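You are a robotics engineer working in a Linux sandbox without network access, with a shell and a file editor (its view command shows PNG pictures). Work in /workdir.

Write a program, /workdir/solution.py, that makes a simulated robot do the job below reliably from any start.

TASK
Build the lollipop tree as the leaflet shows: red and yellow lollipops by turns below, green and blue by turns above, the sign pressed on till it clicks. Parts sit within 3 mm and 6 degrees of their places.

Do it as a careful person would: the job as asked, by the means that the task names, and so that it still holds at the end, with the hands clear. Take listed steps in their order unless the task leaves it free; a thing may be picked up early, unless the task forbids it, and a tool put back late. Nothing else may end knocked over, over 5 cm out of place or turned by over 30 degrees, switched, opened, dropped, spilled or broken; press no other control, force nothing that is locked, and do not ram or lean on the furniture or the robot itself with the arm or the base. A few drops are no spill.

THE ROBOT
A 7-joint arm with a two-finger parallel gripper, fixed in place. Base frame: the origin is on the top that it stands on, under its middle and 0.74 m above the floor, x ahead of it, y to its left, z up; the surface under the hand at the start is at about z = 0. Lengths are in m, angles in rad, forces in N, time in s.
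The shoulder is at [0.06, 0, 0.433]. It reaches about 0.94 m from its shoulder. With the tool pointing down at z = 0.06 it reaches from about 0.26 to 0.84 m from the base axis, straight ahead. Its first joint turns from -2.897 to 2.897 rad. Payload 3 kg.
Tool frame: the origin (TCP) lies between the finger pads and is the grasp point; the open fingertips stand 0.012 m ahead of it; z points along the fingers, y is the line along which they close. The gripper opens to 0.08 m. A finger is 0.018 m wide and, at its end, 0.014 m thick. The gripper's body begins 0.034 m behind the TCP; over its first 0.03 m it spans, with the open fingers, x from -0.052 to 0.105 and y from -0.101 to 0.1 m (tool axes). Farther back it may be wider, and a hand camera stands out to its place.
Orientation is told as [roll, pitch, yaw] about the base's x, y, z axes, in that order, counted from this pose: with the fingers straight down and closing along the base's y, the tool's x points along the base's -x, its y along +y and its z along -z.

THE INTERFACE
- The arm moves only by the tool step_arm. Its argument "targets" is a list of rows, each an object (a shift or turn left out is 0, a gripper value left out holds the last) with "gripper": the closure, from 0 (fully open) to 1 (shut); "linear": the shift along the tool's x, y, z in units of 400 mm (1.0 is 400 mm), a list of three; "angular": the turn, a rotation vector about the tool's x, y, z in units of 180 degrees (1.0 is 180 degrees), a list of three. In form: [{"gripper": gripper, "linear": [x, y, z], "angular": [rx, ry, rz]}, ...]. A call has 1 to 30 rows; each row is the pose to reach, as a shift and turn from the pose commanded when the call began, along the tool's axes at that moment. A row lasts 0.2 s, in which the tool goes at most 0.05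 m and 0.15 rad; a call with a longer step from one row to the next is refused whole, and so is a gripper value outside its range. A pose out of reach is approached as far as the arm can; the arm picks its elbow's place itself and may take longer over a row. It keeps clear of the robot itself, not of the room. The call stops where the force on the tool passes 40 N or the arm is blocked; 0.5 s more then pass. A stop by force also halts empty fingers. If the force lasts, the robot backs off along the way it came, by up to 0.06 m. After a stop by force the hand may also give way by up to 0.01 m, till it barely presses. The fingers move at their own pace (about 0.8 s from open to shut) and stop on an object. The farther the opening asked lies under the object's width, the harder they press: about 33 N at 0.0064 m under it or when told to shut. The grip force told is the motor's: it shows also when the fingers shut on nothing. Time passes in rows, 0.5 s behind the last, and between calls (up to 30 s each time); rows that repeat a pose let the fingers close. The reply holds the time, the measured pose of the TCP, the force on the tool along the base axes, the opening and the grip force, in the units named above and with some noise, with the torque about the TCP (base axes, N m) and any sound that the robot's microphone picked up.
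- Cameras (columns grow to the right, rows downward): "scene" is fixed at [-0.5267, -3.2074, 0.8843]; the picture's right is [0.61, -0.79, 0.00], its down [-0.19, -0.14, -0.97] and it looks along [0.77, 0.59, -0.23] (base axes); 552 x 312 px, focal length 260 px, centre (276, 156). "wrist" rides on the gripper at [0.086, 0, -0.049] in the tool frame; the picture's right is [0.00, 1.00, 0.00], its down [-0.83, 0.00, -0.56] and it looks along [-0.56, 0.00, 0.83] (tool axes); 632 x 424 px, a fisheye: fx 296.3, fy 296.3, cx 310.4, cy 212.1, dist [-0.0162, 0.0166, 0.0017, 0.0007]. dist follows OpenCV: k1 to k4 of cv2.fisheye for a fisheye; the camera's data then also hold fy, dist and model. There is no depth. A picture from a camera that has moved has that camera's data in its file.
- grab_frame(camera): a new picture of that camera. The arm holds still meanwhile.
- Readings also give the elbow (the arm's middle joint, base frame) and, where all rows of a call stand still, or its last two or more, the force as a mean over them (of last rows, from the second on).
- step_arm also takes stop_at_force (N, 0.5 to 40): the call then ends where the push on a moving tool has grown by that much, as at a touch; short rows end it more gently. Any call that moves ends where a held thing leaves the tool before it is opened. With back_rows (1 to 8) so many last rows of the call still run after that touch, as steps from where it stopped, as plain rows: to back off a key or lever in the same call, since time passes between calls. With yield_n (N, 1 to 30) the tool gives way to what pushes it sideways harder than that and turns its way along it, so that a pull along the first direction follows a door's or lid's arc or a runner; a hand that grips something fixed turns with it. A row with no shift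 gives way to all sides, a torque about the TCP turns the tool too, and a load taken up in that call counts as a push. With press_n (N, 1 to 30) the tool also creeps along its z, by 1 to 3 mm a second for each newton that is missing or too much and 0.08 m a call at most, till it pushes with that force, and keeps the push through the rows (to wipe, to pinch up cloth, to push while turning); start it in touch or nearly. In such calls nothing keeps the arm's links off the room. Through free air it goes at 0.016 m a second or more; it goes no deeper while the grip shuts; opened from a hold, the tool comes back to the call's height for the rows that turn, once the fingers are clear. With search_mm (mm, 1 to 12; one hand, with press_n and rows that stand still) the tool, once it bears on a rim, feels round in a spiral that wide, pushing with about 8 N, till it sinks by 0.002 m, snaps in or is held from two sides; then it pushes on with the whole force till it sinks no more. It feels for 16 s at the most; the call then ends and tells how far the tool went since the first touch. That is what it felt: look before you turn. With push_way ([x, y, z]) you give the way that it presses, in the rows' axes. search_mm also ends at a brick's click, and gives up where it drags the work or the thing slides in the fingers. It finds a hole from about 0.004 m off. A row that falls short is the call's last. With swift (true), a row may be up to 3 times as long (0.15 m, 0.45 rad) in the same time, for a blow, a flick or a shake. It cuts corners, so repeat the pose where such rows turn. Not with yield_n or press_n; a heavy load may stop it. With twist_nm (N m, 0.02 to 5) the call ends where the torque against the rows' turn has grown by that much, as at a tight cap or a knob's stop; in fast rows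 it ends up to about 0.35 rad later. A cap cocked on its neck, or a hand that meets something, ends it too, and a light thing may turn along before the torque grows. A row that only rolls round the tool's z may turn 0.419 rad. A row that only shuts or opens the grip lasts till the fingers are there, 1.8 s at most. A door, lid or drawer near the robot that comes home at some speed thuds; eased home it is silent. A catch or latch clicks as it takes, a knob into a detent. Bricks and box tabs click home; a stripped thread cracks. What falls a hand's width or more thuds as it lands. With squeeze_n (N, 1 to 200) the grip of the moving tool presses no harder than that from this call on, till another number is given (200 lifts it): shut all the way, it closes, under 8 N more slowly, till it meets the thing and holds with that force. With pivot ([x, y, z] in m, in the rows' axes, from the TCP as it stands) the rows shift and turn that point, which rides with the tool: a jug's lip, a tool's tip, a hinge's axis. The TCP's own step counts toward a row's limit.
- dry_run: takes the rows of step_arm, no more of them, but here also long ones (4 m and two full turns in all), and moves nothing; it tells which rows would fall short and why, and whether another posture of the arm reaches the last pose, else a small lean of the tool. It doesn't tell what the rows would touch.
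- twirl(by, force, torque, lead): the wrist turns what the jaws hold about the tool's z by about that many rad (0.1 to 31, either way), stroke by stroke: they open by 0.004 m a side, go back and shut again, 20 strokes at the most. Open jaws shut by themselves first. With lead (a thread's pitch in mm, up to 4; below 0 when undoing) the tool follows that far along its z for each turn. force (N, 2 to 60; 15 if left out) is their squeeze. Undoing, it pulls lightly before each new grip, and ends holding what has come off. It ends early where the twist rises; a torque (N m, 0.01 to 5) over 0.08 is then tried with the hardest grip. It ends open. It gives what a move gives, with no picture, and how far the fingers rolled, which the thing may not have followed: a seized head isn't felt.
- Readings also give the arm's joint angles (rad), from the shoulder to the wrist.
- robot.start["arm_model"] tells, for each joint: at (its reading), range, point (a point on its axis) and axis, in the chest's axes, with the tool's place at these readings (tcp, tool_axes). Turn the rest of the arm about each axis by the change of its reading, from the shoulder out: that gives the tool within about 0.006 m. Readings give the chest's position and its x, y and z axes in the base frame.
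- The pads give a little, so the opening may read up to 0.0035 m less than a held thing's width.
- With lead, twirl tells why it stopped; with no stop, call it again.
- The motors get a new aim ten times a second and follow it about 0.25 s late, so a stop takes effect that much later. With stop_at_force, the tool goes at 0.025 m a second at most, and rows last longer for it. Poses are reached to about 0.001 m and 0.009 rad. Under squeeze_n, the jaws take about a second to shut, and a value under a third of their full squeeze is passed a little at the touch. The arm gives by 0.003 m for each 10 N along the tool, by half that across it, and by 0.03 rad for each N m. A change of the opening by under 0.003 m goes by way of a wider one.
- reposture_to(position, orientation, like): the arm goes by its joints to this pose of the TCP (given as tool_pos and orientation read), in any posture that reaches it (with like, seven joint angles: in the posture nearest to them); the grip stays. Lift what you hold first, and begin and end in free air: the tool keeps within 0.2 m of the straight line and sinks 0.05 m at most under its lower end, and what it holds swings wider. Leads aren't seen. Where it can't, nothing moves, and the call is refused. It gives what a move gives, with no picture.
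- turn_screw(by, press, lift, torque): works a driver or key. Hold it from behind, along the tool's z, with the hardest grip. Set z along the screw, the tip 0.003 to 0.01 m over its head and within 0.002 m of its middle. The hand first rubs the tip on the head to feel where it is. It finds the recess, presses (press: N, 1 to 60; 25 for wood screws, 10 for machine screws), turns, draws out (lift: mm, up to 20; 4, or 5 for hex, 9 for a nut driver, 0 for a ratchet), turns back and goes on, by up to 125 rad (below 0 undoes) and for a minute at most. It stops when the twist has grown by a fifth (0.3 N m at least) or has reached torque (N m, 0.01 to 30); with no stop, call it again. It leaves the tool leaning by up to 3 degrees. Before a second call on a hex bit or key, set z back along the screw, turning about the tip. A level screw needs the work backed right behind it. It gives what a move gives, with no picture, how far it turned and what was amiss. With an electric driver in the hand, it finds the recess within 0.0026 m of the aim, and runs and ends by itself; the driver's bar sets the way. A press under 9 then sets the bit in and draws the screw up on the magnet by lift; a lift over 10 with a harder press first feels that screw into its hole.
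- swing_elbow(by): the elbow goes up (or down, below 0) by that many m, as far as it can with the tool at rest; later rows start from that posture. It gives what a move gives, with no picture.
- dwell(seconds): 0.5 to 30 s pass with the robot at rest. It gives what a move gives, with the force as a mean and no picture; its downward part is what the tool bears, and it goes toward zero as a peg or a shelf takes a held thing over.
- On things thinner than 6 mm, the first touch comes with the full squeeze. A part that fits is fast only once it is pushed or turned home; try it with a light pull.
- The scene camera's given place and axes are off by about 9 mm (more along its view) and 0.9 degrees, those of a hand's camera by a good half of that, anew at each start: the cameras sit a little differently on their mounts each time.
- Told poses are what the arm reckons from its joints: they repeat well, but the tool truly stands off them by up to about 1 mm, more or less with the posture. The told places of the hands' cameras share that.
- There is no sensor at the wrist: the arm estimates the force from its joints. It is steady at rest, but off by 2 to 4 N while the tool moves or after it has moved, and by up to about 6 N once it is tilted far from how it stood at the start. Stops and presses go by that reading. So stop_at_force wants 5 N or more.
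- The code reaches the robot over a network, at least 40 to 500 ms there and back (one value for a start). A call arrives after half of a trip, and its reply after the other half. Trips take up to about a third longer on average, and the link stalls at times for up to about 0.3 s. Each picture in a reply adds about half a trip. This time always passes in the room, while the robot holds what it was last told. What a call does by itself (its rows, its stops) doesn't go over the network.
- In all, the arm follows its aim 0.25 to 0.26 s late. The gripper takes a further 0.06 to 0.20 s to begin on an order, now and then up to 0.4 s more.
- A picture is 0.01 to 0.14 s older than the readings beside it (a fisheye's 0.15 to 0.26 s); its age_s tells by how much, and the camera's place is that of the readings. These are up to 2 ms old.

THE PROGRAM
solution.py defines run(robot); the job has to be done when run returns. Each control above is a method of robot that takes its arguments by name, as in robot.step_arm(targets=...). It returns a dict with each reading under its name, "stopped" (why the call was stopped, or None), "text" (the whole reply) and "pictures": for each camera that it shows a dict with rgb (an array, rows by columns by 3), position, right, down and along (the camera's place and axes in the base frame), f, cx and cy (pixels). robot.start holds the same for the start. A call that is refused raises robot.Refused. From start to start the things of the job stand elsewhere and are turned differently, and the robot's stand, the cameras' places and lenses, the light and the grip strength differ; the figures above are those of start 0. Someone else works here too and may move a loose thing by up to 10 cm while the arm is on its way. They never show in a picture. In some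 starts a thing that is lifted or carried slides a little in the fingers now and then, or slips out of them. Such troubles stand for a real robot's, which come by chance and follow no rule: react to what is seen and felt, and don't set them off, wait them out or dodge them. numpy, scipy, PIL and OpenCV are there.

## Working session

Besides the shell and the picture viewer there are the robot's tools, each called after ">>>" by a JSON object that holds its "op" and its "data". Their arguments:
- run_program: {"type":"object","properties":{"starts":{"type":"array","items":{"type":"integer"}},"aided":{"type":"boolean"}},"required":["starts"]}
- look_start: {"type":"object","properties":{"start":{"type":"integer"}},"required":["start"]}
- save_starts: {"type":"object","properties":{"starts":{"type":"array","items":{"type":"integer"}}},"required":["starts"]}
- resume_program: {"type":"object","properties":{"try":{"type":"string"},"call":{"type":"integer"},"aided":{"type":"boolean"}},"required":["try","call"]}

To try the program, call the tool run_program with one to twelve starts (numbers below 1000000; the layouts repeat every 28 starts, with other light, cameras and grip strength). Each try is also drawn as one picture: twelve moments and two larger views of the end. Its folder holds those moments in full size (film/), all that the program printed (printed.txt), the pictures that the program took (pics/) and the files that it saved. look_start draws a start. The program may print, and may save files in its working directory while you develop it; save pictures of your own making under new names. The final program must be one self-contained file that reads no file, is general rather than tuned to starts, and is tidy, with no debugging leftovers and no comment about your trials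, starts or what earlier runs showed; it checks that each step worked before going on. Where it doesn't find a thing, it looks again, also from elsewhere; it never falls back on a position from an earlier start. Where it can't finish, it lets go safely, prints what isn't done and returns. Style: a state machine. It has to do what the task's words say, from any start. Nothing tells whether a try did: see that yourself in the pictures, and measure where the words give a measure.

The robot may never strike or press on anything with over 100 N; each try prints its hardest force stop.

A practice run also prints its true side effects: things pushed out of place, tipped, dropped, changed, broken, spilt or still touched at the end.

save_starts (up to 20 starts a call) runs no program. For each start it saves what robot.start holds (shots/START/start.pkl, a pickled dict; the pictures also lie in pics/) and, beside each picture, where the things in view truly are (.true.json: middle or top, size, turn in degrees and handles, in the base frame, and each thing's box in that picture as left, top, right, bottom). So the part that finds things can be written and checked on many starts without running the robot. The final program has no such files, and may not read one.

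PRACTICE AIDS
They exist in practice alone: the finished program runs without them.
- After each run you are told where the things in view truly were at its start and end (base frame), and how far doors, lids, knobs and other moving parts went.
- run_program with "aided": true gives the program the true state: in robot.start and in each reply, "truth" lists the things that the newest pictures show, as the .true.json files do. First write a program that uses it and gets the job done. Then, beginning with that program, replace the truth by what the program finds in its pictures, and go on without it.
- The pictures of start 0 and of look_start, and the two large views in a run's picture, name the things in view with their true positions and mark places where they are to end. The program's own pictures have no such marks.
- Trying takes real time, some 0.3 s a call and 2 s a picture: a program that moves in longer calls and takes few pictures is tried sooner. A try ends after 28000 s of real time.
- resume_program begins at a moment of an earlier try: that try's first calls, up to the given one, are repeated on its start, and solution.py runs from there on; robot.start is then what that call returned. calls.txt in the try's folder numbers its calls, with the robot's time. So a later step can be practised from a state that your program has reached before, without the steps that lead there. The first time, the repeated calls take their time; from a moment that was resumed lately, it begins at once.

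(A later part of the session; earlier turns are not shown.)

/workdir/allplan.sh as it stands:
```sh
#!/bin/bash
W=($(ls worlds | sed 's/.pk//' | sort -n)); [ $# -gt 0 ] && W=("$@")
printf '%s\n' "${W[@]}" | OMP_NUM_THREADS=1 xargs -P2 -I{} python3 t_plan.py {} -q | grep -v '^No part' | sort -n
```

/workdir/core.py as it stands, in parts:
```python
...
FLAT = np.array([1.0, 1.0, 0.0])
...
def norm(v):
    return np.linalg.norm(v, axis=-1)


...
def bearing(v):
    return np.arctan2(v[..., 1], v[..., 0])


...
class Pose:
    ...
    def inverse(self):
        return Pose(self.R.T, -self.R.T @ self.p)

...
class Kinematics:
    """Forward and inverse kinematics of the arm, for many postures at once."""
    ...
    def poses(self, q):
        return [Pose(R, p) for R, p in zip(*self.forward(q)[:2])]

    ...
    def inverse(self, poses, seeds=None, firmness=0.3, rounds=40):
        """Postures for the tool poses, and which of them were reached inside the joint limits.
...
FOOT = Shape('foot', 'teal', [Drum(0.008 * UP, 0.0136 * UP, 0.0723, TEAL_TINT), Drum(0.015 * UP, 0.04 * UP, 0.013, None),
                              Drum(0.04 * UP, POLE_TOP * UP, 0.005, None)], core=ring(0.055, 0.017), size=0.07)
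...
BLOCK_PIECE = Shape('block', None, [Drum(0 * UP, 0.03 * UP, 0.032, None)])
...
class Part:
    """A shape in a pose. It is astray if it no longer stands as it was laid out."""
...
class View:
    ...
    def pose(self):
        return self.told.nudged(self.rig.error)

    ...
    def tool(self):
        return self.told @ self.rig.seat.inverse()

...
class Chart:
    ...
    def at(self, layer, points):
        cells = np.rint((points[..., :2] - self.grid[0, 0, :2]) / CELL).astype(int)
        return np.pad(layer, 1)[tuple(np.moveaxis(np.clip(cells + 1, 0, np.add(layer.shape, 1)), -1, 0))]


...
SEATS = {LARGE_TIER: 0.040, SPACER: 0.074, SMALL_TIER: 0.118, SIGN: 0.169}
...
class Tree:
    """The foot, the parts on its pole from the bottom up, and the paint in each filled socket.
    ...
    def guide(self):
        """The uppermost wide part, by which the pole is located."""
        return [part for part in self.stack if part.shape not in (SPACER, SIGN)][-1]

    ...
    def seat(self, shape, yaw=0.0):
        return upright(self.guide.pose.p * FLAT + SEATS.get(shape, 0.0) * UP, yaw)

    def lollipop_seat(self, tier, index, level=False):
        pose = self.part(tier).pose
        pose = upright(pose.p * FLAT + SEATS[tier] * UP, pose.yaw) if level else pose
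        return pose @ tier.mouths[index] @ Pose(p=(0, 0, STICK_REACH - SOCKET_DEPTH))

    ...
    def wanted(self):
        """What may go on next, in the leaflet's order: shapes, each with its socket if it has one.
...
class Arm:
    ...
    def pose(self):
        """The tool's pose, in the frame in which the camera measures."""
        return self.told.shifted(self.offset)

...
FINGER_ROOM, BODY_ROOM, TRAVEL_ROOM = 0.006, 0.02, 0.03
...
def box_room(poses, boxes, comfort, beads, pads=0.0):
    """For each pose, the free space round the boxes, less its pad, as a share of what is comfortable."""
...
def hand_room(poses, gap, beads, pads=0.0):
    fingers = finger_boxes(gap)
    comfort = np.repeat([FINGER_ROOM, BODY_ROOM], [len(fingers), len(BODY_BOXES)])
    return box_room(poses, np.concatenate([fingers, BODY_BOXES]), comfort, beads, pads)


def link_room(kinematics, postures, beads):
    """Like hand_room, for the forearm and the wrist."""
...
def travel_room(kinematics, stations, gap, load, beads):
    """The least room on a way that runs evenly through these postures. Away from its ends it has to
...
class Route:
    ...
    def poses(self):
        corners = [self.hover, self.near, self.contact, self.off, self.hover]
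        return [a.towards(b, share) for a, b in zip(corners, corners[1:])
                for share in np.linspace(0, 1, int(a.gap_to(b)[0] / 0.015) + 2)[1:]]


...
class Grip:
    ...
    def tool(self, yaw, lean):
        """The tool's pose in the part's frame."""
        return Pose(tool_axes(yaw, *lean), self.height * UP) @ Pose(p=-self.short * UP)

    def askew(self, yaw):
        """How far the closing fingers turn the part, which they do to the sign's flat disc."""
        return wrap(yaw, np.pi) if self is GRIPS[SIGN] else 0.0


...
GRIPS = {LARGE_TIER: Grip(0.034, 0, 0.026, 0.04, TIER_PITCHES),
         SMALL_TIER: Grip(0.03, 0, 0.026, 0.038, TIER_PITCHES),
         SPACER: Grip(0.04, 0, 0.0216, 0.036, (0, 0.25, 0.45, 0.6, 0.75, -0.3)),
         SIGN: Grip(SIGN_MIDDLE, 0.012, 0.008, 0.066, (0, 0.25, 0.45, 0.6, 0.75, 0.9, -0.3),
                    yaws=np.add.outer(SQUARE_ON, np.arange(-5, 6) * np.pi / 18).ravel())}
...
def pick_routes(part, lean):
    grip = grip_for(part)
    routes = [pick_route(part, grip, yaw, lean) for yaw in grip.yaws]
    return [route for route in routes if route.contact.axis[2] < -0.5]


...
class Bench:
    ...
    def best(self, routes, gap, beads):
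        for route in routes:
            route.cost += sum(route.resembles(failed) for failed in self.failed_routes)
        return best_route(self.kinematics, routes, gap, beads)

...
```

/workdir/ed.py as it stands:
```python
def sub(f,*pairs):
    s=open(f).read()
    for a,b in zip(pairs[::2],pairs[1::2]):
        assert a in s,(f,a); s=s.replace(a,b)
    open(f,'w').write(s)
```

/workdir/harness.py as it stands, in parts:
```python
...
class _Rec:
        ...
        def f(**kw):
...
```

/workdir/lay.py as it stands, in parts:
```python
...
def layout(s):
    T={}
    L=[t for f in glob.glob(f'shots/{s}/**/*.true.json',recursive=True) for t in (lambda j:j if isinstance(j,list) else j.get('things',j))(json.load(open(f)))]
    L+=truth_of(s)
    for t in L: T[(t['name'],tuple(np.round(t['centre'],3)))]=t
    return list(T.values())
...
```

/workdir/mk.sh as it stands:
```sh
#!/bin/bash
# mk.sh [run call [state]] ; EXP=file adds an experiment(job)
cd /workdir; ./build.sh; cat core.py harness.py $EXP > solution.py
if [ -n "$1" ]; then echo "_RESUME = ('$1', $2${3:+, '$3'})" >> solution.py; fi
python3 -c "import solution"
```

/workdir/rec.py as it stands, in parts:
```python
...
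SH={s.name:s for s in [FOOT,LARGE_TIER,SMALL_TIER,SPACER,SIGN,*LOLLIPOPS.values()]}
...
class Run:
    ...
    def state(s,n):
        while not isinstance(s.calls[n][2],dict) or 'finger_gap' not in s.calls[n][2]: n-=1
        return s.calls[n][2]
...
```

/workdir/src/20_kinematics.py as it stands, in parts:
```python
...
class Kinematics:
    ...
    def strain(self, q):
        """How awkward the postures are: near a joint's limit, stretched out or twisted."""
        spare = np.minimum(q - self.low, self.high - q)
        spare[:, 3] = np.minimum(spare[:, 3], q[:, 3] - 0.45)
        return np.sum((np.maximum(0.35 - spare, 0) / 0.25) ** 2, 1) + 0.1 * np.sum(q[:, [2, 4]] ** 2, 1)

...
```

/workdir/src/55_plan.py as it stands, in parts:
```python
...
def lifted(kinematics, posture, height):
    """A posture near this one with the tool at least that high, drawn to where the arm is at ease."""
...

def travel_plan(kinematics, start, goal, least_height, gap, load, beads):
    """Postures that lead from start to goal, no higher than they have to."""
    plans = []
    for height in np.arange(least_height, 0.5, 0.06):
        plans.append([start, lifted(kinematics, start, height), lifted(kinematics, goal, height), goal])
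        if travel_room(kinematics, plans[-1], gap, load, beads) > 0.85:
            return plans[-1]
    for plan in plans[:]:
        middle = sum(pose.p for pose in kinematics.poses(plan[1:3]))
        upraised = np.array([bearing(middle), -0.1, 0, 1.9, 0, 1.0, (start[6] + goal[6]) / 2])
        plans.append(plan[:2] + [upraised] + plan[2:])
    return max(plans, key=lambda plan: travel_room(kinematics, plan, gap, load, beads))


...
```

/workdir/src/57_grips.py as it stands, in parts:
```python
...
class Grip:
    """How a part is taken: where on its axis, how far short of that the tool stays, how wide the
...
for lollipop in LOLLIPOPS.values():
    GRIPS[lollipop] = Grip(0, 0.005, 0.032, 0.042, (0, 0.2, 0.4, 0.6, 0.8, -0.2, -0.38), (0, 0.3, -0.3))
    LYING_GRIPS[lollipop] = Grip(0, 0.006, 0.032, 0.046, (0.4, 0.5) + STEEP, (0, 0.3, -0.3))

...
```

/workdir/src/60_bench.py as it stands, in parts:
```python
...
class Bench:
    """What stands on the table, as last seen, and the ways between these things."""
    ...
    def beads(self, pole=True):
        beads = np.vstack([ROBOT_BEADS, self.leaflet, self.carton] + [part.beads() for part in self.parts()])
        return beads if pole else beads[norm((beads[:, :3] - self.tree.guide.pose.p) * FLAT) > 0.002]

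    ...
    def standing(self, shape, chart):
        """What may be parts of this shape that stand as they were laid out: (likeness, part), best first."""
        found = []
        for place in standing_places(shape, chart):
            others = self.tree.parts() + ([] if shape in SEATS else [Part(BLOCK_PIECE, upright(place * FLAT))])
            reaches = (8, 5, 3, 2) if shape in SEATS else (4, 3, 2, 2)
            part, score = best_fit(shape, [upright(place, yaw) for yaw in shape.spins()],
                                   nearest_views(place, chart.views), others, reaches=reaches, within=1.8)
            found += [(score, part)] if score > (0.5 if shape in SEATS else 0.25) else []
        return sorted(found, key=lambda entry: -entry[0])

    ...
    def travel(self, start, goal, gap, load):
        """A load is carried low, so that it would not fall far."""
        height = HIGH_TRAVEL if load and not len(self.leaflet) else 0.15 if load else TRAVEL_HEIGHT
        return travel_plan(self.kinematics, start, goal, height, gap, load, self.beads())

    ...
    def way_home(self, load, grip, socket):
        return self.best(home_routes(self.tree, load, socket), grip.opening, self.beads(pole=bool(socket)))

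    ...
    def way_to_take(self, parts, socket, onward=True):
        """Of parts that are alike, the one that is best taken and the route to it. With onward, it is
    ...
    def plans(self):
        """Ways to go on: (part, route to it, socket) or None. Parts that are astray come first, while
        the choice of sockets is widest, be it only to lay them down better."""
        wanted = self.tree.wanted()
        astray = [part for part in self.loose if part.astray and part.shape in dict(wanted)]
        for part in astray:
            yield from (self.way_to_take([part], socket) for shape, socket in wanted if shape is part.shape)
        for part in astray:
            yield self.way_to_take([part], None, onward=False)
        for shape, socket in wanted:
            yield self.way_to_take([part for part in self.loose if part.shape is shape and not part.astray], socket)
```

```bash
cd /workdir; python3 - <<'E'
from ed import sub
sub('src/60_bench.py',"score > (0.5 if shape in SEATS else 0.25)","score > (0.7 if shape in SEATS else 0.25)")
E
./mk.sh; cat > t_plan.py <<'E'
from rec import *
import types,time,os
def fmt(c):
    if isinstance(c, tuple): return '(' + ' '.join(fmt(x) for x in c) + ')'
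    return c.name[0] if isinstance(c, Shape) else '' if c is None or isinstance(c,Grip) else str(round(float(c), 2))
def load(s):
    w=pickle.load(open(f'worlds/{s}.pk','rb')); b=Bench(Kinematics(w['start']))
    b.tree=Tree(Part(FOOT,w['foot'])); b.loose=[Part(SH[n],p) for n,p in w['loose']]; b.blocks=[Part(BLOCK_PIECE,p) for p in w['blocks']]; b.leaflet,b.carton,b.spots=w['leaflet'],w['carton'],w['spots']
    return b,np.array(w['start']['joint angles'])
def trav(b,q,goal,gap,ld):
    P=b.travel(q,goal,gap,ld); r=travel_room(b.kinematics,P,gap,ld,b.beads())
    return (f'[{r:.1f}]' if r<0.85 else '')+('^' if len(P)>4 else '')
def sim(s,verbose,upto=99):
    b,q=load(s); out=[]; t0=time.time(); n=0
    while b.tree.wanted() and n<upto:
        n+=1; t=time.time(); plan=next(filter(None,b.plans()),None)
        if not plan:
            sh=b.tree.wanted()[0][0]; out.append('FAIL '+sh.name)
            if sh not in SEATS: out.append(str([(p.shape.paint,p.pose.p[:2].round(2)) for p in b.loose])+str([(fmt(k),p.paint) for p,k in b.tree.wanted()])); break
            b.loose=[p for p in b.loose if p.shape is not sh]; b.tree.stack.append(Part(sh,b.tree.seat(sh,b.tree.guide.pose.yaw))); continue
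        p,r,socket=plan; g,yaw,lean=r.choice; ld=Part(p.shape,g.tool(yaw-g.askew(yaw),lean).inverse())
        t1=trav(b,q,r.posture,g.opening,None); b.loose.remove(p)
        h=b.way_home(ld,g,socket)
        if h is None: out.append('NOHOME '+p.shape.name); break
        t2=trav(b,r.posture,h.posture,g.width,ld); q=h.posture
        if verbose: print(p.shape.name[:6],p.pose.p[:2],fmt(r.choice),round(r.cost,2),r.posture,'|',fmt(socket),fmt(h.choice),round(h.cost,2),round(time.time()-t,1),t1,t2)
        out.append(f'{t1}{r.cost:.1f}/{t2}{h.cost:.1f}'+(f'<{lean[0]},{lean[1]}>' if any(lean) else '')+('T' if abs(r.posture[4])>1.2 else ''))
        if p.shape in SEATS: b.tree.stack.append(Part(p.shape,b.tree.seat(p.shape,b.tree.guide.pose.yaw+h.choice)))
        else: b.tree.filled[socket]=p.shape.paint
    if upto==99: print(s,f'{time.time()-t0:.0f}s',*out,flush=True)
    return b,q
if __name__=='__main__':
    for s in ([int(a) for a in sys.argv[1:] if a!='-q'] or sorted(int(f[:-3]) for f in os.listdir('worlds'))): sim(s,len(sys.argv)==2)
E
time ./allplan.sh
```

```text
0 41s 0.9/0.0T 0.0/0.0<0.25,0.0> 0.0/0.0 0.8/0.0<0.6,0.0> 0.2/[0.8]^0.6 0.2/[0.5]0.6 0.2/0.0<-0.2,0> 0.2/[0.4]0.2<0.2,0> [0.2]^0.6/0.2<-0.38,0> 0.8/0.0<0.4,0> 0.3/0.0<0.6,0> 1.8/0.0<-0.2,0>T 0.2/0.6<-0.38,0> 0.2/[0.7]0.2 [0.8]^0.3/[0.8]0.0<0.4,0> 0.2/0.0<0.6,0>
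1 31s 0.0/0.0 0.1/0.0<0.45,0.0> 0.0/0.0 0.3/0.0<0.45,0.0> 0.2/[0.6]0.1<-0.2,0> 0.2/^0.1<-0.2,0> 0.2/0.1 0.2/0.1 1.2/0.1<-0.2,0>T 1.0/0.2 1.3/0.0<0.2,0> 0.8/0.0<-0.38,0>T 0.2/0.0<-0.2,0> 0.2/[0.7]^0.1 0.3/[0.8]0.0<0.4,0> 0.6/0.0<-0.2,0>
2 45s 0.0/0.0 0.5/0.0<0.45,0.0> 0.0/0.0 0.3/0.0<-0.3,0.0> 0.2/[0.5]^0.4<-0.2,0> 0.2/[0.8]^0.2<-0.2,0> 0.2/0.0<-0.2,0> 0.2/0.0<-0.2,0> 0.2/0.3<0.6,0> 0.4/0.0<0.6,0> 0.5/0.1<0.6,0> 3.5/0.0T 0.2/[0.7]^0.3<-0.2,0> 0.2/0.1 0.3/0.4<0.8,0> 0.3/0.2<0.8,0>
3 44s 0.0/0.0 0.0/0.0<0.25,0.0> 0.1/0.0 0.0/0.0<0.25,0.0> 0.2/[0.7]^0.1<-0.2,0> 0.2/[0.7]0.1<-0.2,0> 0.2/0.1 0.2/0.1 0.4/0.0<0.6,0> 0.3/0.4<0.8,0> 1.0/0.3<0.6,0> 4.0/0.0T 0.2/0.0<-0.2,0> 0.2/[0.7]^0.1 0.4/^0.0<0.8,0> 1.6/0.1<0.6,0>
6 21s 0.7/0.0<-0.35,0.0> 0.1/0.0 0.0/0.0 0.1/0.0<-0.3,0.0> 0.2/^0.1<-0.2,0> 0.2/[0.6]^0.1<-0.2,0> 0.4/[0.8]^0.0<-0.2,0> 0.2/0.0<-0.2,0> 0.3/0.0<-0.2,0> 1.1/0.1<-0.38,0> 0.3/0.0<0.4,0> FAIL red lollipop [('red', array([0.53, 0.7 ])), ('green', array([0.04, 0.37])), ('green', array([0.57, 0.67])), ('blue', array([0.06, 0.31])), ('blue', array([0.5 , 0.67]))][('(l 0.0)', 'red')]
10 45s 0.0/0.0 0.1/0.0<0.45,0.0> 0.1/0.0<0.15,0.0> 0.3/0.0<-0.3,0.0> 0.2/^0.4 0.2/[0.6]^0.1<-0.2,0> 0.2/0.0<-0.2,0> 0.2/0.0<-0.2,0> 0.6/0.0<-0.38,0> 0.2/0.3<0.6,0> 1.3/0.0<0.2,0>T 3.3/0.0T 0.2/[0.7]0.2<-0.2,0> 0.2/0.0<-0.2,0> 0.4/0.0<0.6,0> 0.9/0.0<0.6,0>
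11 43s 0.8/0.0T 0.0/0.0<0.25,0.0> 0.0/0.0 0.4/0.0<0.6,0.0> 0.2/[0.6]^0.6 0.2/0.5 0.2/0.2<-0.38,0> 0.2/[0.8]^0.0<-0.2,0> 1.2/0.0<0.4,0> 1.1/1.4<-0.38,0> 2.4/0.0<0.2,0>T 0.6/0.0<0.6,0> 0.2/[0.7]^0.6<-0.2,0> 0.2/0.1 1.4/0.1<-0.2,0>T [0.4]0.4/[0.6]0.0<0.4,0>
15 37s 0.0/0.0 0.2/0.0<-0.3,0.0> 0.0/0.0 0.1/0.0<0.45,0.0> 0.2/0.0<-0.2,0> 0.2/0.1 0.2/0.1 0.2/0.0<-0.2,0> 0.3/0.1<0.4,0> 0.2/0.1<-0.38,0> 1.0/0.2<-0.38,0> 1.6/0.1<-0.2,0>T 0.2/[0.6]^0.1 0.2/0.0 0.2/0.3<0.6,0> 0.5/0.1<0.6,0>
18 37s 0.0/0.0 0.0/0.0<0.25,0.0> 0.0/0.0 0.1/0.0<0.25,0.0> 0.2/^0.1<-0.2,0> 0.2/[0.5]^0.1<-0.2,0> 0.2/[0.8]^0.1 0.2/0.1 0.6/0.1<-0.2,0> 0.3/0.2<-0.38,0> 0.3/0.2<-0.38,0> 1.7/0.0<0.2,0>T 0.2/0.0<-0.2,0> 0.2/[0.7]^0.1 0.2/[0.8]0.0<0.6,0> 0.3/0.0<0.6,0>
21 48s 0.0/0.0 0.9/0.0<-0.3,0.0>T 0.2/0.0 0.5/0.0<0.6,0.0> 0.2/[0.8]0.0<-0.2,0> 0.2/0.0<-0.2,0> 0.2/0.1 0.2/0.1 0.6/0.3<-0.38,0> 0.3/0.2<0.4,0> 0.5/0.3<0.6,0> 2.0/0.0<-0.2,0>T 0.2/0.0<-0.2,0> 0.2/[0.7]^0.1 0.3/[0.8]0.0<0.8,0> 0.8/0.0<0.4,0>
27 52s 0.6/0.0<-0.35,0.0> 0.0/0.0<0.25,0.0> 0.0/0.0 0.8/0.0<0.75,0.0> 0.2/^0.7 0.2/[0.8]0.5 0.2/0.0<-0.2,0> 0.2/0.0<-0.2,0> 1.1/0.2<-0.38,0> 0.6/0.0<-0.38,0> 1.2/0.0<0.2,0>T [-0.9]1.4/[-1.0]^0.0<0.2,0> 0.2/[0.7]^0.7<-0.2,0> 0.2/0.0<-0.2,0> 0.8/0.0<0.4,0> 0.5/0.1<-0.2,0>
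real	3m52.460s
user	7m23.818s
sys	0m0.724s
```

```bash
cd /workdir; cat > t_d8.py <<'E'
from t_plan import *
def detail(b,P,gap,ld):
    k=b.kinematics; beads=b.beads()
    Q=np.vstack([np.linspace(a,c,int(np.abs(c-a).max()/0.04)+2) for a,c in zip(P,P[1:])]); poses=k.poses(Q)
    gone=np.append(0,np.cumsum([norm(y.p-x.p) for x,y in zip(poses,poses[1:])])); pads=np.clip(0.2*(np.minimum(gone,gone[-1]-gone)-0.03),0,TRAVEL_ROOM)
    h=hand_room(poses,gap,beads,pads); l=link_room(k,Q,beads)-pads/BODY_ROOM; c=box_room([p@ld.pose for p in poses],ld.shape.box,BODY_ROOM,beads,pads) if ld else h*0+1
    for nm,r in (('hand',h),('link',l),('load',c)): i=r.argmin(); print('  ',nm,round(r[i],2),i,len(r),poses[i].p,'pad',round(pads[i],3),'ends',r[[0,-1]])
if __name__=='__main__':
    b,q=sim(27,False,11)
    p,r,socket=next(filter(None,b.plans()),None); g,yaw,lean=r.choice
    print(p.pose.p,r.hover.p,r.posture,q); P=b.travel(q,r.posture,g.opening,None); print(np.array(P)); detail(b,P,g.opening,None)
    print(b.leaflet[:,:3].min(0),b.leaflet[:,:3].max(0),b.leaflet[[0,21,-22,-1],:3])
    b,q=sim(6,False,11)
    print([(p.shape.name,p.pose.p) for p in b.loose], b.tree.guide.pose.p)
    p=[p for p in b.loose if p.shape.paint=='red'][0]; socket=b.tree.wanted()[0][1]; g=GRIPS[p.shape]
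    print(b.tree.lollipop_seat(*socket).p)
    for lean in g.leans:
        h=b.way_home(Part(p.shape,g.tool(0.0,lean).inverse()),g,socket); r=b.best(pick_routes(p,lean),g.opening,b.beads())
        print(lean,h and round(h.cost,2),r and round(r.cost,2))
E
OMP_NUM_THREADS=1 python3 t_d8.py
```

```text
[0.37 0.13 0.09] [0.36 0.13 0.21] [ 2.38  0.69 -1.54  2.89  1.18  0.54  0.43] [ 0.25  0.65  0.02  1.72 -0.15  1.31 -3.32]
[[ 0.25  0.65  0.02  1.72 -0.15  1.31 -3.32]
 [ 0.25  0.37  0.03  1.48 -0.14  1.83 -3.38]
 [ 2.6   1.09 -2.29  2.65  0.64  1.27  0.55]
 [ 2.38  0.69 -1.54  2.89  1.18  0.54  0.43]]
   hand -0.86 65 134 [0.46 0.11 0.27] pad 0.03 ends [1. 1.]
   link 2.93 60 134 [0.47 0.12 0.26] pad 0.03 ends [5.51 4.15]
   load 1.0 0 134 [0.6  0.12 0.2 ] pad 0.0 ends [1. 1.]
[ 0.25  0.24 -0.  ] [0.68 0.38 0.26] [[ 0.25  0.27 -0.  ]
 [ 0.67  0.24 -0.  ]
 [ 0.26  0.38  0.26]
 [ 0.68  0.35  0.26]]
[('red lollipop', array([0.53, 0.7 , 0.09])), ('green lollipop', array([0.04, 0.37, 0.09])), ('green lollipop', array([0.57, 0.67, 0.09])), ('blue lollipop', array([0.06, 0.31, 0.09])), ('blue lollipop', array([0.5 , 0.67, 0.09]))] [0.34 0.43 0.12]
[0.41 0.47 0.13]
(0, 0) 0.0 None
(0.2, 0) 0.0 None
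(-0.2, 0) 0.12 None
(-0.38, 0) 0.32 None
(0.4, 0) 0.0 None
(0, 0.3) 0.07 None
(0, -0.3) 0.14 None
(0.2, 0.3) 0.04 None
(0.2, -0.3) 0.05 None
(-0.2, 0.3) 0.14 None
(-0.2, -0.3) 0.56 None
(0.6, 0) 0.13 None
(-0.38, 0.3) 0.65 None
(-0.38, -0.3) 1.69 None
(0.4, 0.3) 0.04 None
(0.4, -0.3) 0.03 None
(0.6, 0.3) 0.76 None
(0.6, -0.3) 0.02 None
(0.8, 0) 0.9 None
(0.8, 0.3) 1.05 None
(0.8, -0.3) 0.13 None
```

```bash
cd /workdir; cat > t_d9.py <<'E'
from t_plan import *
b,q=load(6)
b.loose=[p for p in b.loose if p.shape.paint in('green','blue') or (p.shape.paint=='red' and p.pose.p[1]>0.69)]
p=[p for p in b.loose if p.shape.paint=='red'][0]; g=GRIPS[p.shape]; k=b.kinematics; beads=b.beads()
print([(x.shape.name,x.pose.p.round(3).tolist()) for x in b.loose]); print(b.carton[:,:3].min(0),b.carton[:,:3].max(0)); print(b.carton[norm((b.carton[:,:3]-p.pose.p)*FLAT)<0.15])
for lean in [(0,0),(0.2,0),(0.4,0),(0.6,0),(-0.38,0)]:
    R=pick_routes(p,lean); print(lean)
    print(' room',''.join(str(int(np.clip(x*10,0,9))) for x in hand_room([r.contact for r in R],g.opening,beads)))
    for nm in('contact','hover'):
        qq,ok=k.inverse([getattr(r,nm) for r in R]); print(' '+nm[:4],''.join('x' if o else '.' for o in ok))
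E
OMP_NUM_THREADS=1 python3 t_d9.py; grep -n "route red" runs/018_start6/log.txt | cut -c1-150
```

```text
[('red lollipop', [0.534, 0.704, 0.089]), ('green lollipop', [0.043, 0.373, 0.089]), ('green lollipop', [0.572, 0.67, 0.089]), ('blue lollipop', [0.064, 0.307, 0.089]), ('blue lollipop', [0.503, 0.668, 0.089])]
[-0.38  0.36  0.04] [-0.12  0.47  0.08]
[]
(0, 0)
 room 661000004660000000661000004660000000
 cont ....................................
 hove ....................................
(0.2, 0)
 room 660000002660000000660000003660000000
 cont ....................................
 hove ....................................
(0.4, 0)
 room 340000000420000000430000002640000000
 cont ...xxxxxxx..........................
 hove .xxxxxxxxxxx........................
(0.6, 0)
 room 000000000000000000000000001630000000
 cont .xxxxxxxxxx.........................
 hove xxxxxxxxxxxxx.......................
(-0.38, 0)
 room 530000002640000000450000000520000000
 cont .....................xxxxxx.........
 hove ...................xxxxxxxxxx.......
84:   route red lollipop [509.8, 599.9, 89.0] (1.57 (-0.2 0.0)) 0.2 [ 0.97  1.29 -0.03  0.83 -0.09  1.19 -0.57] 1.4s
91:   route red lollipop [508.0, 598.4, 201.0] ((large tier 3.0) 1.57) 0.11 [ 1.31  0.4  -0.21  2.62 -0.1   0.02  0.71] 7.3s
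150:   route red lollipop [19.8, 329.7, 89.0] (1.92 (-0.2 0.0)) 0.43 [ 1.76  0.38 -0.06  2.73 -0.09  0.22 -0.12] 1.8s
157:   route red lollipop [20.8, 331.5, 200.5] ((large tier 5.0) 1.22) 0.01 [ 0.65  0.45  0.18  2.43  0.31  0.22 -1.61] 6.5s
171:   route red lollipop [44.3, 265.1, 89.0] (1.92 (-0.38 0.0)) 0.75 [ 1.73  0.34 -0.07  2.81 -0.21  0.36 -0.06] 4.3s
178:   route red lollipop [42.4, 274.6, 199.3] ((large tier 1.0) 1.57) 0.05 [1.11 0.58 0.02 2.1  0.1  0.57 1.66] 5.6s
253:   route red lollipop [534.4, 703.8, 89.0] (0.17 (0.2 0.3)) 1.36 [0.96 1.44 0.03 0.7  0.06 0.66 0.77] 3.9s
260:   route red lollipop [533.3, 703.8, 200.3] ((large tier 7.0) 2.79) 0.03 [ 1.01  0.99 -0.02  1.29 -0.09  1.5  -2.69] 8.4s
```

```bash
cd /workdir; ls shots | tr '\n' ' '; ls shots/4 shots/4/pics; python3 -c "
import json,glob
for f in glob.glob('shots/4/pics/*wrist*.true.json'): print(json.dumps(json.load(open(f)))[:700])"; cat lay.py | head -30
```

```text
0 1 10 11 12 13 14 15 17 18 19 2 20 21 22 23 24 25 26 27 3 4 5 6 7 8 9 shots/4:
pics
start.pkl

shots/4/pics:
000_scene.json
000_scene.png
000_scene.true.json
000_wrist.json
000_wrist.png
000_wrist.true.json
{"time_s": 0.0, "things": [{"name": "tree foot", "centre": [0.548, -0.152, 0.093], "size": [0.144, 0.144, 0.185], "yaw": 142.0, "tilt": 0, "foot_top_z": [0.0, 0.185], "box": [57, 118, 188, 286]}, {"name": "large lollipop", "centre": [0.689, -0.434, 0.055], "size": [0.032, 0.031, 0.1], "yaw": 163.0, "tilt": 0, "foot_top_z": [0.005, 0.105], "box": [19, 249, 50, 288]}, {"name": "large lollipop", "centre": [0.279, -0.037, 0.055], "size": [0.032, 0.031, 0.1], "yaw": -153.0, "tilt": 1, "foot_top_z": [0.005, 0.105], "box": [112, -109, 204, -37]}, {"name": "large lollipop", "centre": [0.629, -0.468, 0.055], "size": [0.032, 0.031, 0.1],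 "yaw": -117.0, "tilt": 0, "foot_top_z": [0.005, 0.105], "box": [
from dev import *
def layout(s):
    T={}
    L=[t for f in glob.glob(f'shots/{s}/**/*.true.json',recursive=True) for t in (lambda j:j if isinstance(j,list) else j.get('things',j))(json.load(open(f)))]
    L+=truth_of(s)
    for t in L: T[(t['name'],tuple(np.round(t['centre'],3)))]=t
    return list(T.values())
if __name__=='__main__':
    import collections
    for s in range(28):
        if s!=16: c=collections.Counter(t['name'] for t in layout(s)); print(s,[c[n] for n in ('tree foot','large tier','small tier','spacer tube','swirl sign','large lollipop','lollipop block','leaflet')],end=' | ')
```

```bash
cd /workdir; python3 lay.py; python3 - <<'E'
from lay import *
print(); print({t['name'] for s in range(28) if s!=16 for t in layout(s)})
for t in layout(6): print(t['name'],t['centre'],t['yaw'])
E
```

```text
0 [1, 1, 1, 1, 1, 12, 1, 1] | 1 [1, 1, 1, 1, 1, 12, 0, 0] | 2 [1, 1, 1, 1, 0, 12, 0, 0] | 3 [1, 1, 1, 1, 1, 12, 2, 1] | 4 [1, 1, 1, 1, 0, 12, 0, 0] | 5 [1, 1, 1, 1, 0, 12, 0, 0] | 6 [1, 1, 1, 1, 1, 12, 2, 1] | 7 [1, 1, 1, 1, 1, 10, 0, 0] | 8 [1, 1, 1, 1, 0, 12, 0, 0] | 9 [1, 1, 1, 1, 0, 12, 0, 0] | 10 [1, 1, 1, 1, 1, 12, 2, 1] | 11 [1, 1, 1, 1, 1, 12, 2, 1] | 12 [1, 1, 1, 1, 1, 8, 1, 0] | 13 [1, 1, 1, 1, 0, 12, 0, 0] | 14 [1, 1, 1, 1, 0, 12, 0, 0] | 15 [1, 1, 1, 1, 1, 12, 2, 1] | 17 [1, 1, 1, 1, 0, 12, 0, 0] | 18 [1, 1, 1, 1, 1, 12, 2, 1] | 19 [1, 1, 1, 1, 0, 12, 0, 0] | 20 [1, 1, 1, 1, 0, 12, 0, 0] | 21 [1, 1, 1, 1, 1, 12, 2, 0] | 22 [1, 1, 1, 0, 0, 12, 0, 1] | 23 [1, 1, 1, 1, 0, 12, 0, 0] | 24 [1, 1, 1, 1, 1, 11, 0, 0] | 25 [1, 1, 1, 1, 0, 12, 0, 0] | 26 [1, 1, 1, 0, 1, 12, 0, 0] | 27 [1, 1, 1, 1, 1, 12, 1, 1] | 
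{'peg board', 'spacer tube', 'leaflet', 'small tier', 'tree foot', 'large lollipop', 'swirl sign', 'large tier', 'lollipop block'}
tree foot [0.342, 0.433, 0.093] 50.0
large lollipop [0.044, 0.266, 0.055] 63.0
large lollipop [0.539, 0.635, 0.055] 89.0
large lollipop [0.021, 0.332, 0.055] 143.0
large lollipop [0.471, 0.631, 0.055] 169.0
large lollipop [0.534, 0.704, 0.055] -151.0
large lollipop [0.087, 0.352, 0.055] -97.0
large lollipop [0.509, 0.598, 0.055] -71.0
large lollipop [-0.001, 0.289, 0.055] -17.0
large tier [0.221, 0.179, 0.017] 44.0
large lollipop [0.572, 0.671, 0.055] 49.0
large lollipop [0.064, 0.309, 0.055] 103.0
large lollipop [0.043, 0.374, 0.055] 143.0
large lollipop [0.503, 0.667, 0.055] 169.0
small tier [0.536, 0.449, 0.017] 51.0
spacer tube [0.602, 0.546, 0.034] 21.0
swirl sign [0.667, 0.571, 0.051] 81.0
leaflet [0.185, 0.716, 0.133] 46.0
lollipop block [0.522, 0.651, 0.015] 49.0
peg board [0.635, 0.559, 0.013] 21.0
lollipop block [0.043, 0.32, 0.015] 63.0
```

```bash
cd /workdir; python3 - <<'E'
from ed import sub
sub('src/20_kinematics.py',"+ 0.1 * np.sum(q[:, [2, 4]] ** 2, 1)","+ q[:, [2, 4]] ** 2 @ [0.6, 0.1]")
sub('src/57_grips.py',
"    GRIPS[lollipop] = Grip(0, 0.005, 0.032, 0.042, (0, 0.2, 0.4, 0.6, 0.8, -0.2, -0.38), (0, 0.3, -0.3))\n",
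"    GRIPS[lollipop] = Grip(0, 0.005, 0.032, 0.041, (-0.38, -0.3, -0.2, 0, 0.2, 0.3, 0.4, 0.5, 0.6, 0.8),\n                           (0, 0.15, -0.15, 0.3, -0.3))\n")
sub('src/55_plan.py',
"""    plans = []
    for height in np.arange(least_height, 0.5, 0.06):
        plans.append([start, lifted(kinematics, start, height), lifted(kinematics, goal, height), goal])
        if travel_room(kinematics, plans[-1], gap, load, beads) > 0.85:
            return plans[-1]
    for plan in plans[:]:
        middle = sum(pose.p for pose in kinematics.poses(plan[1:3]))
        upraised = np.array([bearing(middle), -0.1, 0, 1.9, 0, 1.0, (start[6] + goal[6]) / 2])
        plans.append(plan[:2] + [upraised] + plan[2:])
    return max(plans, key=lambda plan: travel_room(kinematics, plan, gap, load, beads))
""","""    best, most = None, -np.inf
    for plan in travel_ways(kinematics, start, goal, least_height):
        room = travel_room(kinematics, plan, gap, load, beads)
        if room > most + 0.15:
            best, most = plan, room
        if most > 0.7:
            break
    return best
""",
'''def travel_plan(''','''def travel_ways(kinematics, start, goal, least_height):
    """Ever higher ways from one posture to another: first direct ones, then by way of an upraised arm."""
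    heights = np.arange(least_height, 0.5, 0.06)
    for upraised in (False, True):
        for height in heights:
            ends = [lifted(kinematics, posture, height) for posture in (start, goal)]
            middle = sum(pose.p for pose in kinematics.poses(ends))
            between = [np.array([bearing(middle), -0.1, 0, 1.9, 0, 1.0, (start[6] + goal[6]) / 2])] * upraised
            yield [start, ends[0], *between, ends[1], goal]


def travel_plan(''')
sub('src/60_bench.py',
'''        the choice of sockets is widest, be it only to lay them down better."""''','''        the choice of sockets is widest, be it only to lay them down better. The last resort is to
        clear away what stands next to a part that can't be got at."""''',
'''and not part.astray], socket)
''','''and not part.astray], socket)
        due = [part for part in self.loose if part.shape in dict(wanted)]
        for part in self.loose:
            if not part.astray and any(norm(part.middle() - other.middle()) < 0.08 for other in due):
                yield self.way_to_take([part], None, onward=False)
''')
E
./mk.sh; OMP_NUM_THREADS=1 python3 t_plan.py 6 -q & OMP_NUM_THREADS=1 python3 t_plan.py 27 -q; wait
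```

```text
6 72s 0.7/0.0<-0.35,0.0> 0.1/0.0 0.0/0.0 0.1/0.0<-0.3,0.0> 0.3/^0.1<-0.2,0> 0.3/[0.6]^0.2<-0.2,0> 0.4/[0.8]0.0<-0.3,0> 0.3/0.0<-0.2,0> 0.4/0.0<-0.2,0> 1.1/0.1<-0.38,0> 1.0/0.0<0.4,-0.15> 0.5/0.0<0.4,0> 0.3/0.1<-0.2,0> 0.3/[0.8]0.0<-0.2,0> 0.4/0.2<0.4,0> 0.3/0.0<0.4,0>
27 135s 0.6/0.0<-0.35,0.0> 0.0/0.0<0.25,0.0> 0.0/0.0 0.8/0.0<0.75,0.0> 0.3/[0.8]^0.5<-0.3,0> 0.3/0.5 0.3/0.1<-0.2,0> 0.3/0.1<-0.2,0> 1.1/0.2<-0.38,0> 0.6/0.0<-0.3,0> 1.5/0.0<0.2,0>T 1.2/0.0<-0.2,0.15> 0.3/[0.7]^0.7<-0.2,0> 0.3/0.0<-0.2,0> 0.9/0.0<0.3,0> 0.6/[0.8]0.1<-0.2,0>
```

>>> {"op": "run_program", "data": {"starts": [6,3]}}

```text
start 6: the program ran to its end; ended at 215 s after 142 calls; force stops 1, the hardest at 40 N; side effects: none; picture: runs/019_start6/film.png
truly, at the start (base frame, m): tree foot middle [0.342, 0.433, 0.093], turned 50.0 degrees; large lollipop middle [0.044, 0.266, 0.055], turned 63.0 degrees; large lollipop middle [0.539, 0.635, 0.055], turned 89.0 degrees; large lollipop middle [0.021, 0.332, 0.055], turned 143.0 degrees; large lollipop middle [0.471, 0.631, 0.055], turned 169.0 degrees; large lollipop middle [0.534, 0.704, 0.055], turned -151.0 degrees; large lollipop middle [0.087, 0.352, 0.055], turned -97.0 degrees; large lollipop middle [0.509, 0.598, 0.055], turned -71.0 degrees; large lollipop middle [-0.001, 0.289, 0.055], turned -17.0 degrees; large tier middle [0.221, 0.179, 0.017], turned 44.0 degrees; large lollipop middle [0.572, 0.671, 0.055], turned 49.0 degrees; large lollipop middle [0.064, 0.309, 0.055], turned 103.0 degrees; large lollipop middle [0.043, 0.374, 0.055], turned 143.0 degrees; large lollipop middle [0.503, 0.667, 0.055], turned 169.0 degrees; small tier middle [0.536, 0.449, 0.017], turned 51.0 degrees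; spacer tube middle [0.602, 0.546, 0.034], turned 21.0 degrees
truly, at the end (base frame, m): tree foot middle [0.342, 0.433, 0.093], turned 50.0 degrees; large lollipop middle [0.539, 0.635, 0.055], turned 89.0 degrees; large lollipop middle [0.509, 0.598, 0.055], turned -71.0 degrees; large tier middle [0.341, 0.433, 0.057], turned 74.0 degrees; small tier middle [0.536, 0.449, 0.017], turned 51.0 degrees; spacer tube middle [0.341, 0.433, 0.096], turned 98.0 degrees; swirl sign middle [0.667, 0.571, 0.051], turned 81.0 degrees
The spacer is not seen in its place.
Not on the tree: 1 x spacer, 1 x small tier, 1 x sign, 4 x red lollipop, 4 x yellow lollipop, 2 x green lollipop, 2 x blue lollipop
calls 142 clock 215.2 real 292

start 3: the program ran to its end; ended at 257 s after 146 calls; force stops 2, the hardest at 42 N; side effects: none; picture: runs/019_start3/film.png
truly, at the start (base frame, m): tree foot middle [0.548, -0.159, 0.093], turned 117.0 degrees; large lollipop middle [0.672, -0.448, 0.055], turned 151.0 degrees; large lollipop middle [0.252, -0.054, 0.055], turned 148.0 degrees; large lollipop middle [0.606, -0.469, 0.055], turned -129.0 degrees; large lollipop middle [0.588, -0.402, 0.055], turned -9.0 degrees; large lollipop middle [0.267, -0.098, 0.055], turned -12.0 degrees; large lollipop middle [0.648, -0.492, 0.055], turned 71.0 degrees; large tier middle [0.75, -0.266, 0.017], turned 129.0 degrees; large lollipop middle [0.238, -0.007, 0.055], turned 108.0 degrees; large lollipop middle [0.63, -0.426, 0.055], turned -169.0 degrees; large lollipop middle [0.564, -0.446, 0.055], turned -129.0 degrees; small tier middle [0.44, 0.028, 0.017], turned 149.0 degrees; spacer tube middle [0.398, 0.154, 0.034], turned 129.0 degrees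; swirl sign middle [0.353, 0.208, 0.051], turned -171.0 degrees; peg board middle [0.376, 0.181, 0.013], turned 129.0 degrees; lollipop block middle [0.229, -0.06, 0.015], turned 108.0 degrees
truly, at the end (base frame, m): tree foot middle [0.548, -0.159, 0.093], turned 117.0 degrees; large lollipop middle [0.672, -0.448, 0.055], turned 151.0 degrees; large lollipop middle [0.252, -0.054, 0.055], turned 148.0 degrees; large lollipop middle [0.606, -0.469, 0.055], turned -129.0 degrees; large lollipop middle [0.22, -0.114, 0.055], turned -132.0 degrees; large lollipop middle [0.19, -0.023, 0.055], turned -92.0 degrees; large lollipop middle [0.588, -0.402, 0.055], turned -9.0 degrees; large lollipop middle [0.267, -0.098, 0.055], turned -12.0 degrees; large lollipop middle [0.648, -0.492, 0.055], turned 71.0 degrees; large tier middle [0.548, -0.159, 0.057], turned -128.0 degrees; large lollipop middle [0.238, -0.007, 0.055], turned 108.0 degrees; large lollipop middle [0.63, -0.426, 0.055], turned -169.0 degrees; large lollipop middle [0.564, -0.446, 0.055], turned -129.0 degrees; large lollipop middle [0.205, -0.068, 0.055], turned -132.0 degrees; small tier middle [0.44, 0.028, 0.017], turned 149.0 degrees; spacer tube middle [0.548, -0.158, 0.096], turned 126.0 degrees
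The spacer is not seen in its place.
Not on the tree: 1 x spacer, 1 x small tier, 1 x sign, 4 x red lollipop, 4 x yellow lollipop, 2 x green lollipop, 2 x blue lollipop
calls 146 clock 257.0 real 328
```

```bash
cd /workdir; cut -c1-210 runs/019_start6/log.txt | head -120
```

```text
[0] t=0 seek_foot 
   travel [np.float64(0.29), np.float64(0.33), np.float64(0.41), np.float64(0.41)]
   travel [np.float64(0.41), np.float64(0.41), np.float64(0.41), np.float64(0.41)]
   travel [np.float64(0.41), np.float64(0.41), np.float64(0.41), np.float64(0.41)]
   travel [np.float64(0.41), np.float64(0.41), np.float64(0.41), np.float64(0.41)]
   travel [np.float64(0.41), np.float64(0.41), np.float64(0.33), np.float64(0.27)]
   travel [np.float64(0.27), np.float64(0.33), np.float64(0.33), np.float64(0.27)]
   travel [np.float64(0.27), np.float64(0.33), np.float64(0.33), np.float64(0.27)]
   travel [np.float64(0.27), np.float64(0.33), np.float64(0.33), np.float64(0.27)]
[33] t=36 take_stock 
   fit@33 spacer x1 score 0.44 shift [-11.9, -7.2, -0.0] turn [0.0, 0.0, 0.0]
   fit@33 spacer x1 score 0.52 shift [12.8, -0.6, 0.0] turn [-0.0, 0.0, 0.0]
   fit@33 spacer x1 score 0.38 shift [-29.3, -0.1, -0.0] turn [0.0, -0.0, 0.0]
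   fit@33 spacer x1 score 0.55 shift [15.7, -3.6, -0.0] turn [-0.0, 0.0, 0.0]
   fit@33 green lollipop x1 score 0.84 shift [3.6, -1.6, -0.0] turn [0.0, 0.0, -0.0]
   loose [('large ', [221.6, 178.7, 0.0]), ('spacer', [601.6, 546.7, 12.0]), ('small ', [536.2, 448.8, -0.0]), ('sign', [667.3, 572.0, 12.0]), ('red lo', [45.2, 265.6, 89.0]), ('red lo', [508.8, 597.2, 89.0]), 
[33] t=36 choose 
   route large tier [221.6, 178.7, 0.0]  ( 0.7 (-0.35 0.0)) 0.73 [0.82 0.06 0.   2.88 0.09 0.55 0.05] 1.0s
[33] t=36 approach large tier
   travel [np.float64(0.27), np.float64(0.33), np.float64(0.33), np.float64(0.16)]
   fit@39 large tier x1 score 0.98 shift [-0.5, 0.3, -0.3] turn [0.1, 0.1, 0.0]
   fit@41 large tier x1 score 0.97 shift [-0.1, 0.2, 0.2] turn [0.0, -0.2, -0.0]
   fit@43 large tier x1 score 0.93 shift [-0.1, 0.1, -0.0] turn [0.0, -0.0, -0.0]
[43] t=70 grasp large tier
[46] t=75 gauge large tier
   fit@47 held large tier x1 score 0.87 shift [0.0, 0.6, -0.0] turn [0.1, 0.0, 0.1]
[47] t=75 carry large tier
   travel [np.float64(0.16), np.float64(0.27), np.float64(0.27), np.float64(0.27)]
   route large tier [221.0, 179.3, -0.1]  6.79 0.0 [ 1.02  0.31 -0.01  2.05 -0.07  1.12 -0.16] 3.5s
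[49] t=78 align large tier
   fit@51 held large tier x1 score 0.78 shift [-0.0, 0.0, 0.0] turn [0.0, -0.0, 0.0]
   fit@53 held large tier x1 score 0.78 shift [-0.0, 0.0, 0.0] turn [0.0, -0.0, 0.0]
[54] t=83 thread large tier
   push 0.7
   pole (np.float64(0.6462325606725913), 113)
[57] t=92 release large tier
[59] t=95 check large tier
   fit@60 large tier x1 score 1.00 shift [-0.7, -0.4, -0.1] turn [0.3, 0.2, 0.1]
[60] t=95 choose large tier
   route spacer [601.6, 546.7, 12.0]  ( 2.79 (0.0 0.0)) 0.17 [ 0.79  1.06 -0.    1.1  -0.    0.98 -2.  ] 0.2s
[60] t=95 approach spacer
   travel [np.float64(0.27), np.float64(0.33), np.float64(0.33), np.float64(0.17)]
   fit@66 spacer x1 score 1.00 shift [-0.2, -0.7, -0.2] turn [-0.0, 0.8, 0.0]
   fit@68 spacer x1 score 0.95 shift [-0.0, 0.4, 0.2] turn [0.4, -0.0, 0.0]
   fit@70 spacer x1 score 0.97 shift [0.4, -0.5, 0.8] turn [-0.0, -0.1, 0.1]
[70] t=110 grasp spacer
[73] t=114 gauge spacer
   fit@74 held spacer x1 score 1.00 shift [0.1, 0.4, -0.2] turn [-0.4, -0.2, 0.0]
[74] t=114 carry spacer
   travel [np.float64(0.17), np.float64(0.17), np.float64(0.27), np.float64(0.27)]
   route spacer [601.7, 545.9, 12.8]  0.87 0.0 [ 0.99  0.16  0.    2.32  0.    0.68 -3.18] 4.0s
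[76] t=118 align spacer
   fit@78 held spacer x1 score 0.98 shift [0.3, 0.1, -0.6] turn [-0.1, -0.0, 0.0]
   fit@78 large tier x1 score 0.98 shift [-0.5, -0.1, -0.1] turn [0.1, 0.3, -0.1]
   fit@80 held spacer x1 score 0.99 shift [-0.0, 0.1, -0.1] turn [-0.2, -0.0, 0.0]
   fit@80 large tier x1 score 0.99 shift [0.0, -0.3, -0.0] turn [0.0, 0.2, 0.0]
[81] t=123 thread spacer
   push -0.1
[83] t=132 release spacer
[85] t=136 check spacer
   fit@86 spacer x1 score 0.00 shift [-0.3, 0.0, -0.0] turn [0.0, 0.0, 0.0]
   SETBACK The spacer is not seen in its place. | 
[86] t=136 recover spacer
[87] t=137 survey spacer
[89] t=138 search spacer
   travel [np.float64(0.3), np.float64(0.33), np.float64(0.41), np.float64(0.41)]
   travel [np.float64(0.41), np.float64(0.41), np.float64(0.41), np.float64(0.41)]
   travel [np.float64(0.41), np.float64(0.41), np.float64(0.41), np.float64(0.41)]
   travel [np.float64(0.41), np.float64(0.41), np.float64(0.41), np.float64(0.41)]
   travel [np.float64(0.41), np.float64(0.41), np.float64(0.33), np.float64(0.33)]
   travel [np.float64(0.33), np.float64(0.33), np.float64(0.33), np.float64(0.33)]
   travel [np.float64(0.33), np.float64(0.33), np.float64(0.33), np.float64(0.33)]
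   travel [np.float64(0.33), np.float64(0.33), np.float64(0.33), np.float64(0.33)]
[115] t=172 take_stock spacer
   fit@115 spacer x1 score 0.53 shift [-0.0, -7.4, -0.0] turn [0.0, 0.0, -0.0]
   fit@115 spacer x1 score 0.66 shift [6.6, -6.5, -0.0] turn [-0.0, 0.0, -0.0]
   fit@115 spacer x1 score 0.70 shift [8.3, -7.8, -0.0] turn [0.0, 0.0, -0.0]
   fit@115 spacer x1 score 0.52 shift [-30.3, -0.8, 0.0] turn [0.0, -0.0, 0.0]
   fit@115 spacer x1 score 0.45 shift [-26.8, 2.1, 0.0] turn [0.0, -0.0, -0.0]
   fit@115 small tier x8 score 0.34 shift [-18.5, 1.3, -0.0] turn [0.0, -0.0, 51.4]
   loose [('spacer', [-264.7, 310.7, 12.0]), ('small ', [536.1, 448.6, -0.0]), ('sign', [667.9, 571.9, 12.0]), ('red lo', [44.2, 265.7, 89.0]), ('red lo', [508.7, 596.4, 89.0]), ('red lo', [21.1, 330.6, 89.0]),
[115] t=172 choose spacer
[115] t=172 search spacer
   travel [np.float64(0.33), np.float64(0.33), np.float64(0.42), np.float64(0.42)]
   travel [np.float64(0.42), np.float64(0.42), np.float64(0.42), np.float64(0.42)]
   travel [np.float64(0.42), np.float64(0.42), np.float64(0.42), np.float64(0.42)]
   travel [np.float64(0.42), np.float64(0.42), np.float64(0.42), np.float64(0.42)]
   travel [np.float64(0.42), np.float64(0.42), np.float64(0.42), np.float64(0.42)]
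   REFUSED reposture_to it found no way there; nothing moved
   travel [np.float64(0.42), np.float64(0.42), np.float64(0.42), np.float64(0.42)]
   call 129 reposture_to stopped: the force on the tool passed its limit at 40 N (the readings heard: None [4.4, -3.4, -0.6]
   travel [np.float64(0.42), np.float64(0.42), np.float64(0.42), np.float64(0.42)]
   travel [np.float64(0.42), np.float64(0.42), np.float64(0.42), np.float64(0.42)]
   travel [np.float64(0.42), np.float64(0.42), np.float64(0.42), np.float64(0.42)]
   travel [np.float64(0.42), np.float64(0.42), np.float64(0.42), np.float64(0.42)]
[142] t=215 take_stock spacer
   fit@142 spacer x1 score 0.53 shift [-7.0, -7.9, 0.0] turn [-0.0, -0.0, 0.0]
   fit@142 spacer x1 score 0.35 shift [13.7, 2.0, 0.0] turn [0.0, -0.0, -0.0]
   fit@142 spacer x1 score 0.28 shift [-0.9, 4.2, 0.0] turn [-0.0, 0.0, 0.0]
   fit@142 spacer x1 score 0.35 shift [4.8, -5.9, 0.0] turn [-0.0, -0.0, -0.0]
   fit@142 spacer x11 score 0.56 shift [11.0, 13.0, 23.1] turn [98.7, -55.8, -44.5]
   fit@142 spacer x11 score 0.54 shift [36.8, 12.9, 37.7] turn [91.4, -54.1, -38.8]
   fit@142 spacer x11 score 0.60 shift [1.8, -6.7, 20.1] turn [76.7, -106.4, -61.0]
   fit@142 spacer x11 score 0.56 shift [16.6, -3.2, 16.4] turn [-2.6, -12.5, 29.7]
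   fit@142 spacer x2 score 0.50 shift [9.6, -8.8, -0.1] turn [19.8, 58.0, -5.0]
   fit@142 red lollipop x1 score 0.09 shift [-10.3, -1.6, -0.0] turn [-0.0, 0.0, 0.0]
   loose [('spacer!', [-335.2, 296.0, 14.1]), ('small ', [536.0, 448.6, -0.0]), ('sign', [667.5, 571.9, 12.0]), ('red lo', [44.1, 265.6, 89.0]), ('red lo', [508.7, 596.4, 89.0]), ('red lo', [21.1, 330.6, 89.0])
[142] t=215 choose spacer
[142] t=215 search spacer
[142] t=215 finish spacer
```

```bash
cd /workdir; grep -n -B6 -A3 "stopped: stopped\|REFUSED" runs/019_start3/log.txt | cut -c1-210 | head -60
```

```text
(no output)
```

```bash
cd /workdir; grep -n "call \|SETB" runs/019_start3/log.txt | cut -c1-200; python3 - <<'E'
from rec import *
for r in ('019s6','019s3'):
    R=Run(r)
    for n,c in enumerate(R.calls):
        if isinstance(c[2],str) or (n and c[2].get('stopped')):
            s0=R.state(n-1); print(r,n,c[0],'from',s0['tool_pos'],s0['joint angles'],'\n   to',np.round(c[1].get('position',0),3),np.round(c[1].get('like',0),2)); 
            print('   ',c[2] if isinstance(c[2],str) else (c[2]['stopped'],c[2]['tool_pos'],c[2]['joint angles']))
E
```

```text
68:   SETBACK The spacer is not seen in its place. | 
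97:   call 145 reposture_to stopped: the force on the tool passed its limit at 40 N (the readings heard: None [3.2, 0.9, 2.9]
99:   call 146 reposture_to stopped: the force on the tool passed its limit at 42 N (the readings heard: None [0.0, 1.3, 1.8]
019s6 128 reposture_to from [0.073, 0.6159, 0.4201] [1.499, 0.335, 0.052, 1.611, 0.002, 1.388, 0.098] 
   to [-0.17  0.36  0.42] [ 2.12 -0.23 -0.    2.32  0.02  1.25  0.11]
    it found no way there; nothing moved
019s6 129 reposture_to from [0.073, 0.6159, 0.4201] [1.499, 0.335, 0.052, 1.611, 0.002, 1.388, 0.098] 
   to [-0.26  0.56  0.42] [2.08 0.45 0.   1.44 0.02 1.45 0.08]
    ('the force on the tool passed its limit at 40 N (the readings are from after the stop); the commanded pose is now the measured one', [-0.0372, 0.6192, 0.4219], [1.682, 0.368, 0.045, 1.559, 0.005, 1.405, 0.082])
019s3 145 reposture_to from [0.4166, -0.4577, 0.4205] [-0.922, 0.223, 0.017, 1.77, -0.016, 1.347, -0.066] 
   to [ 0.07 -0.39  0.42] [-1.52 -0.34  0.    2.43 -0.03  1.25 -0.13]
    ('the force on the tool passed its limit at 40 N (the readings are from after the stop); the commanded pose is now the measured one', [0.2555, -0.464, 0.4324], [-1.033, -0.021, -0.126, 2.056, -0.038, 1.297, -0.089])
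019s3 146 reposture_to from [0.2555, -0.464, 0.4324] [-1.033, -0.021, -0.126, 2.056, -0.038, 1.297, -0.089] 
   to [ 0.12 -0.61  0.42] [-1.47  0.32 -0.    1.63 -0.02  1.39 -0.09]
    ('the force on the tool passed its limit at 42 N (the readings are from after the stop); the commanded pose is now the measured one', [0.257, -0.4666, 0.4319], [-1.03, -0.012, -0.127, 2.049, -0.042, 1.295, -0.051])
```

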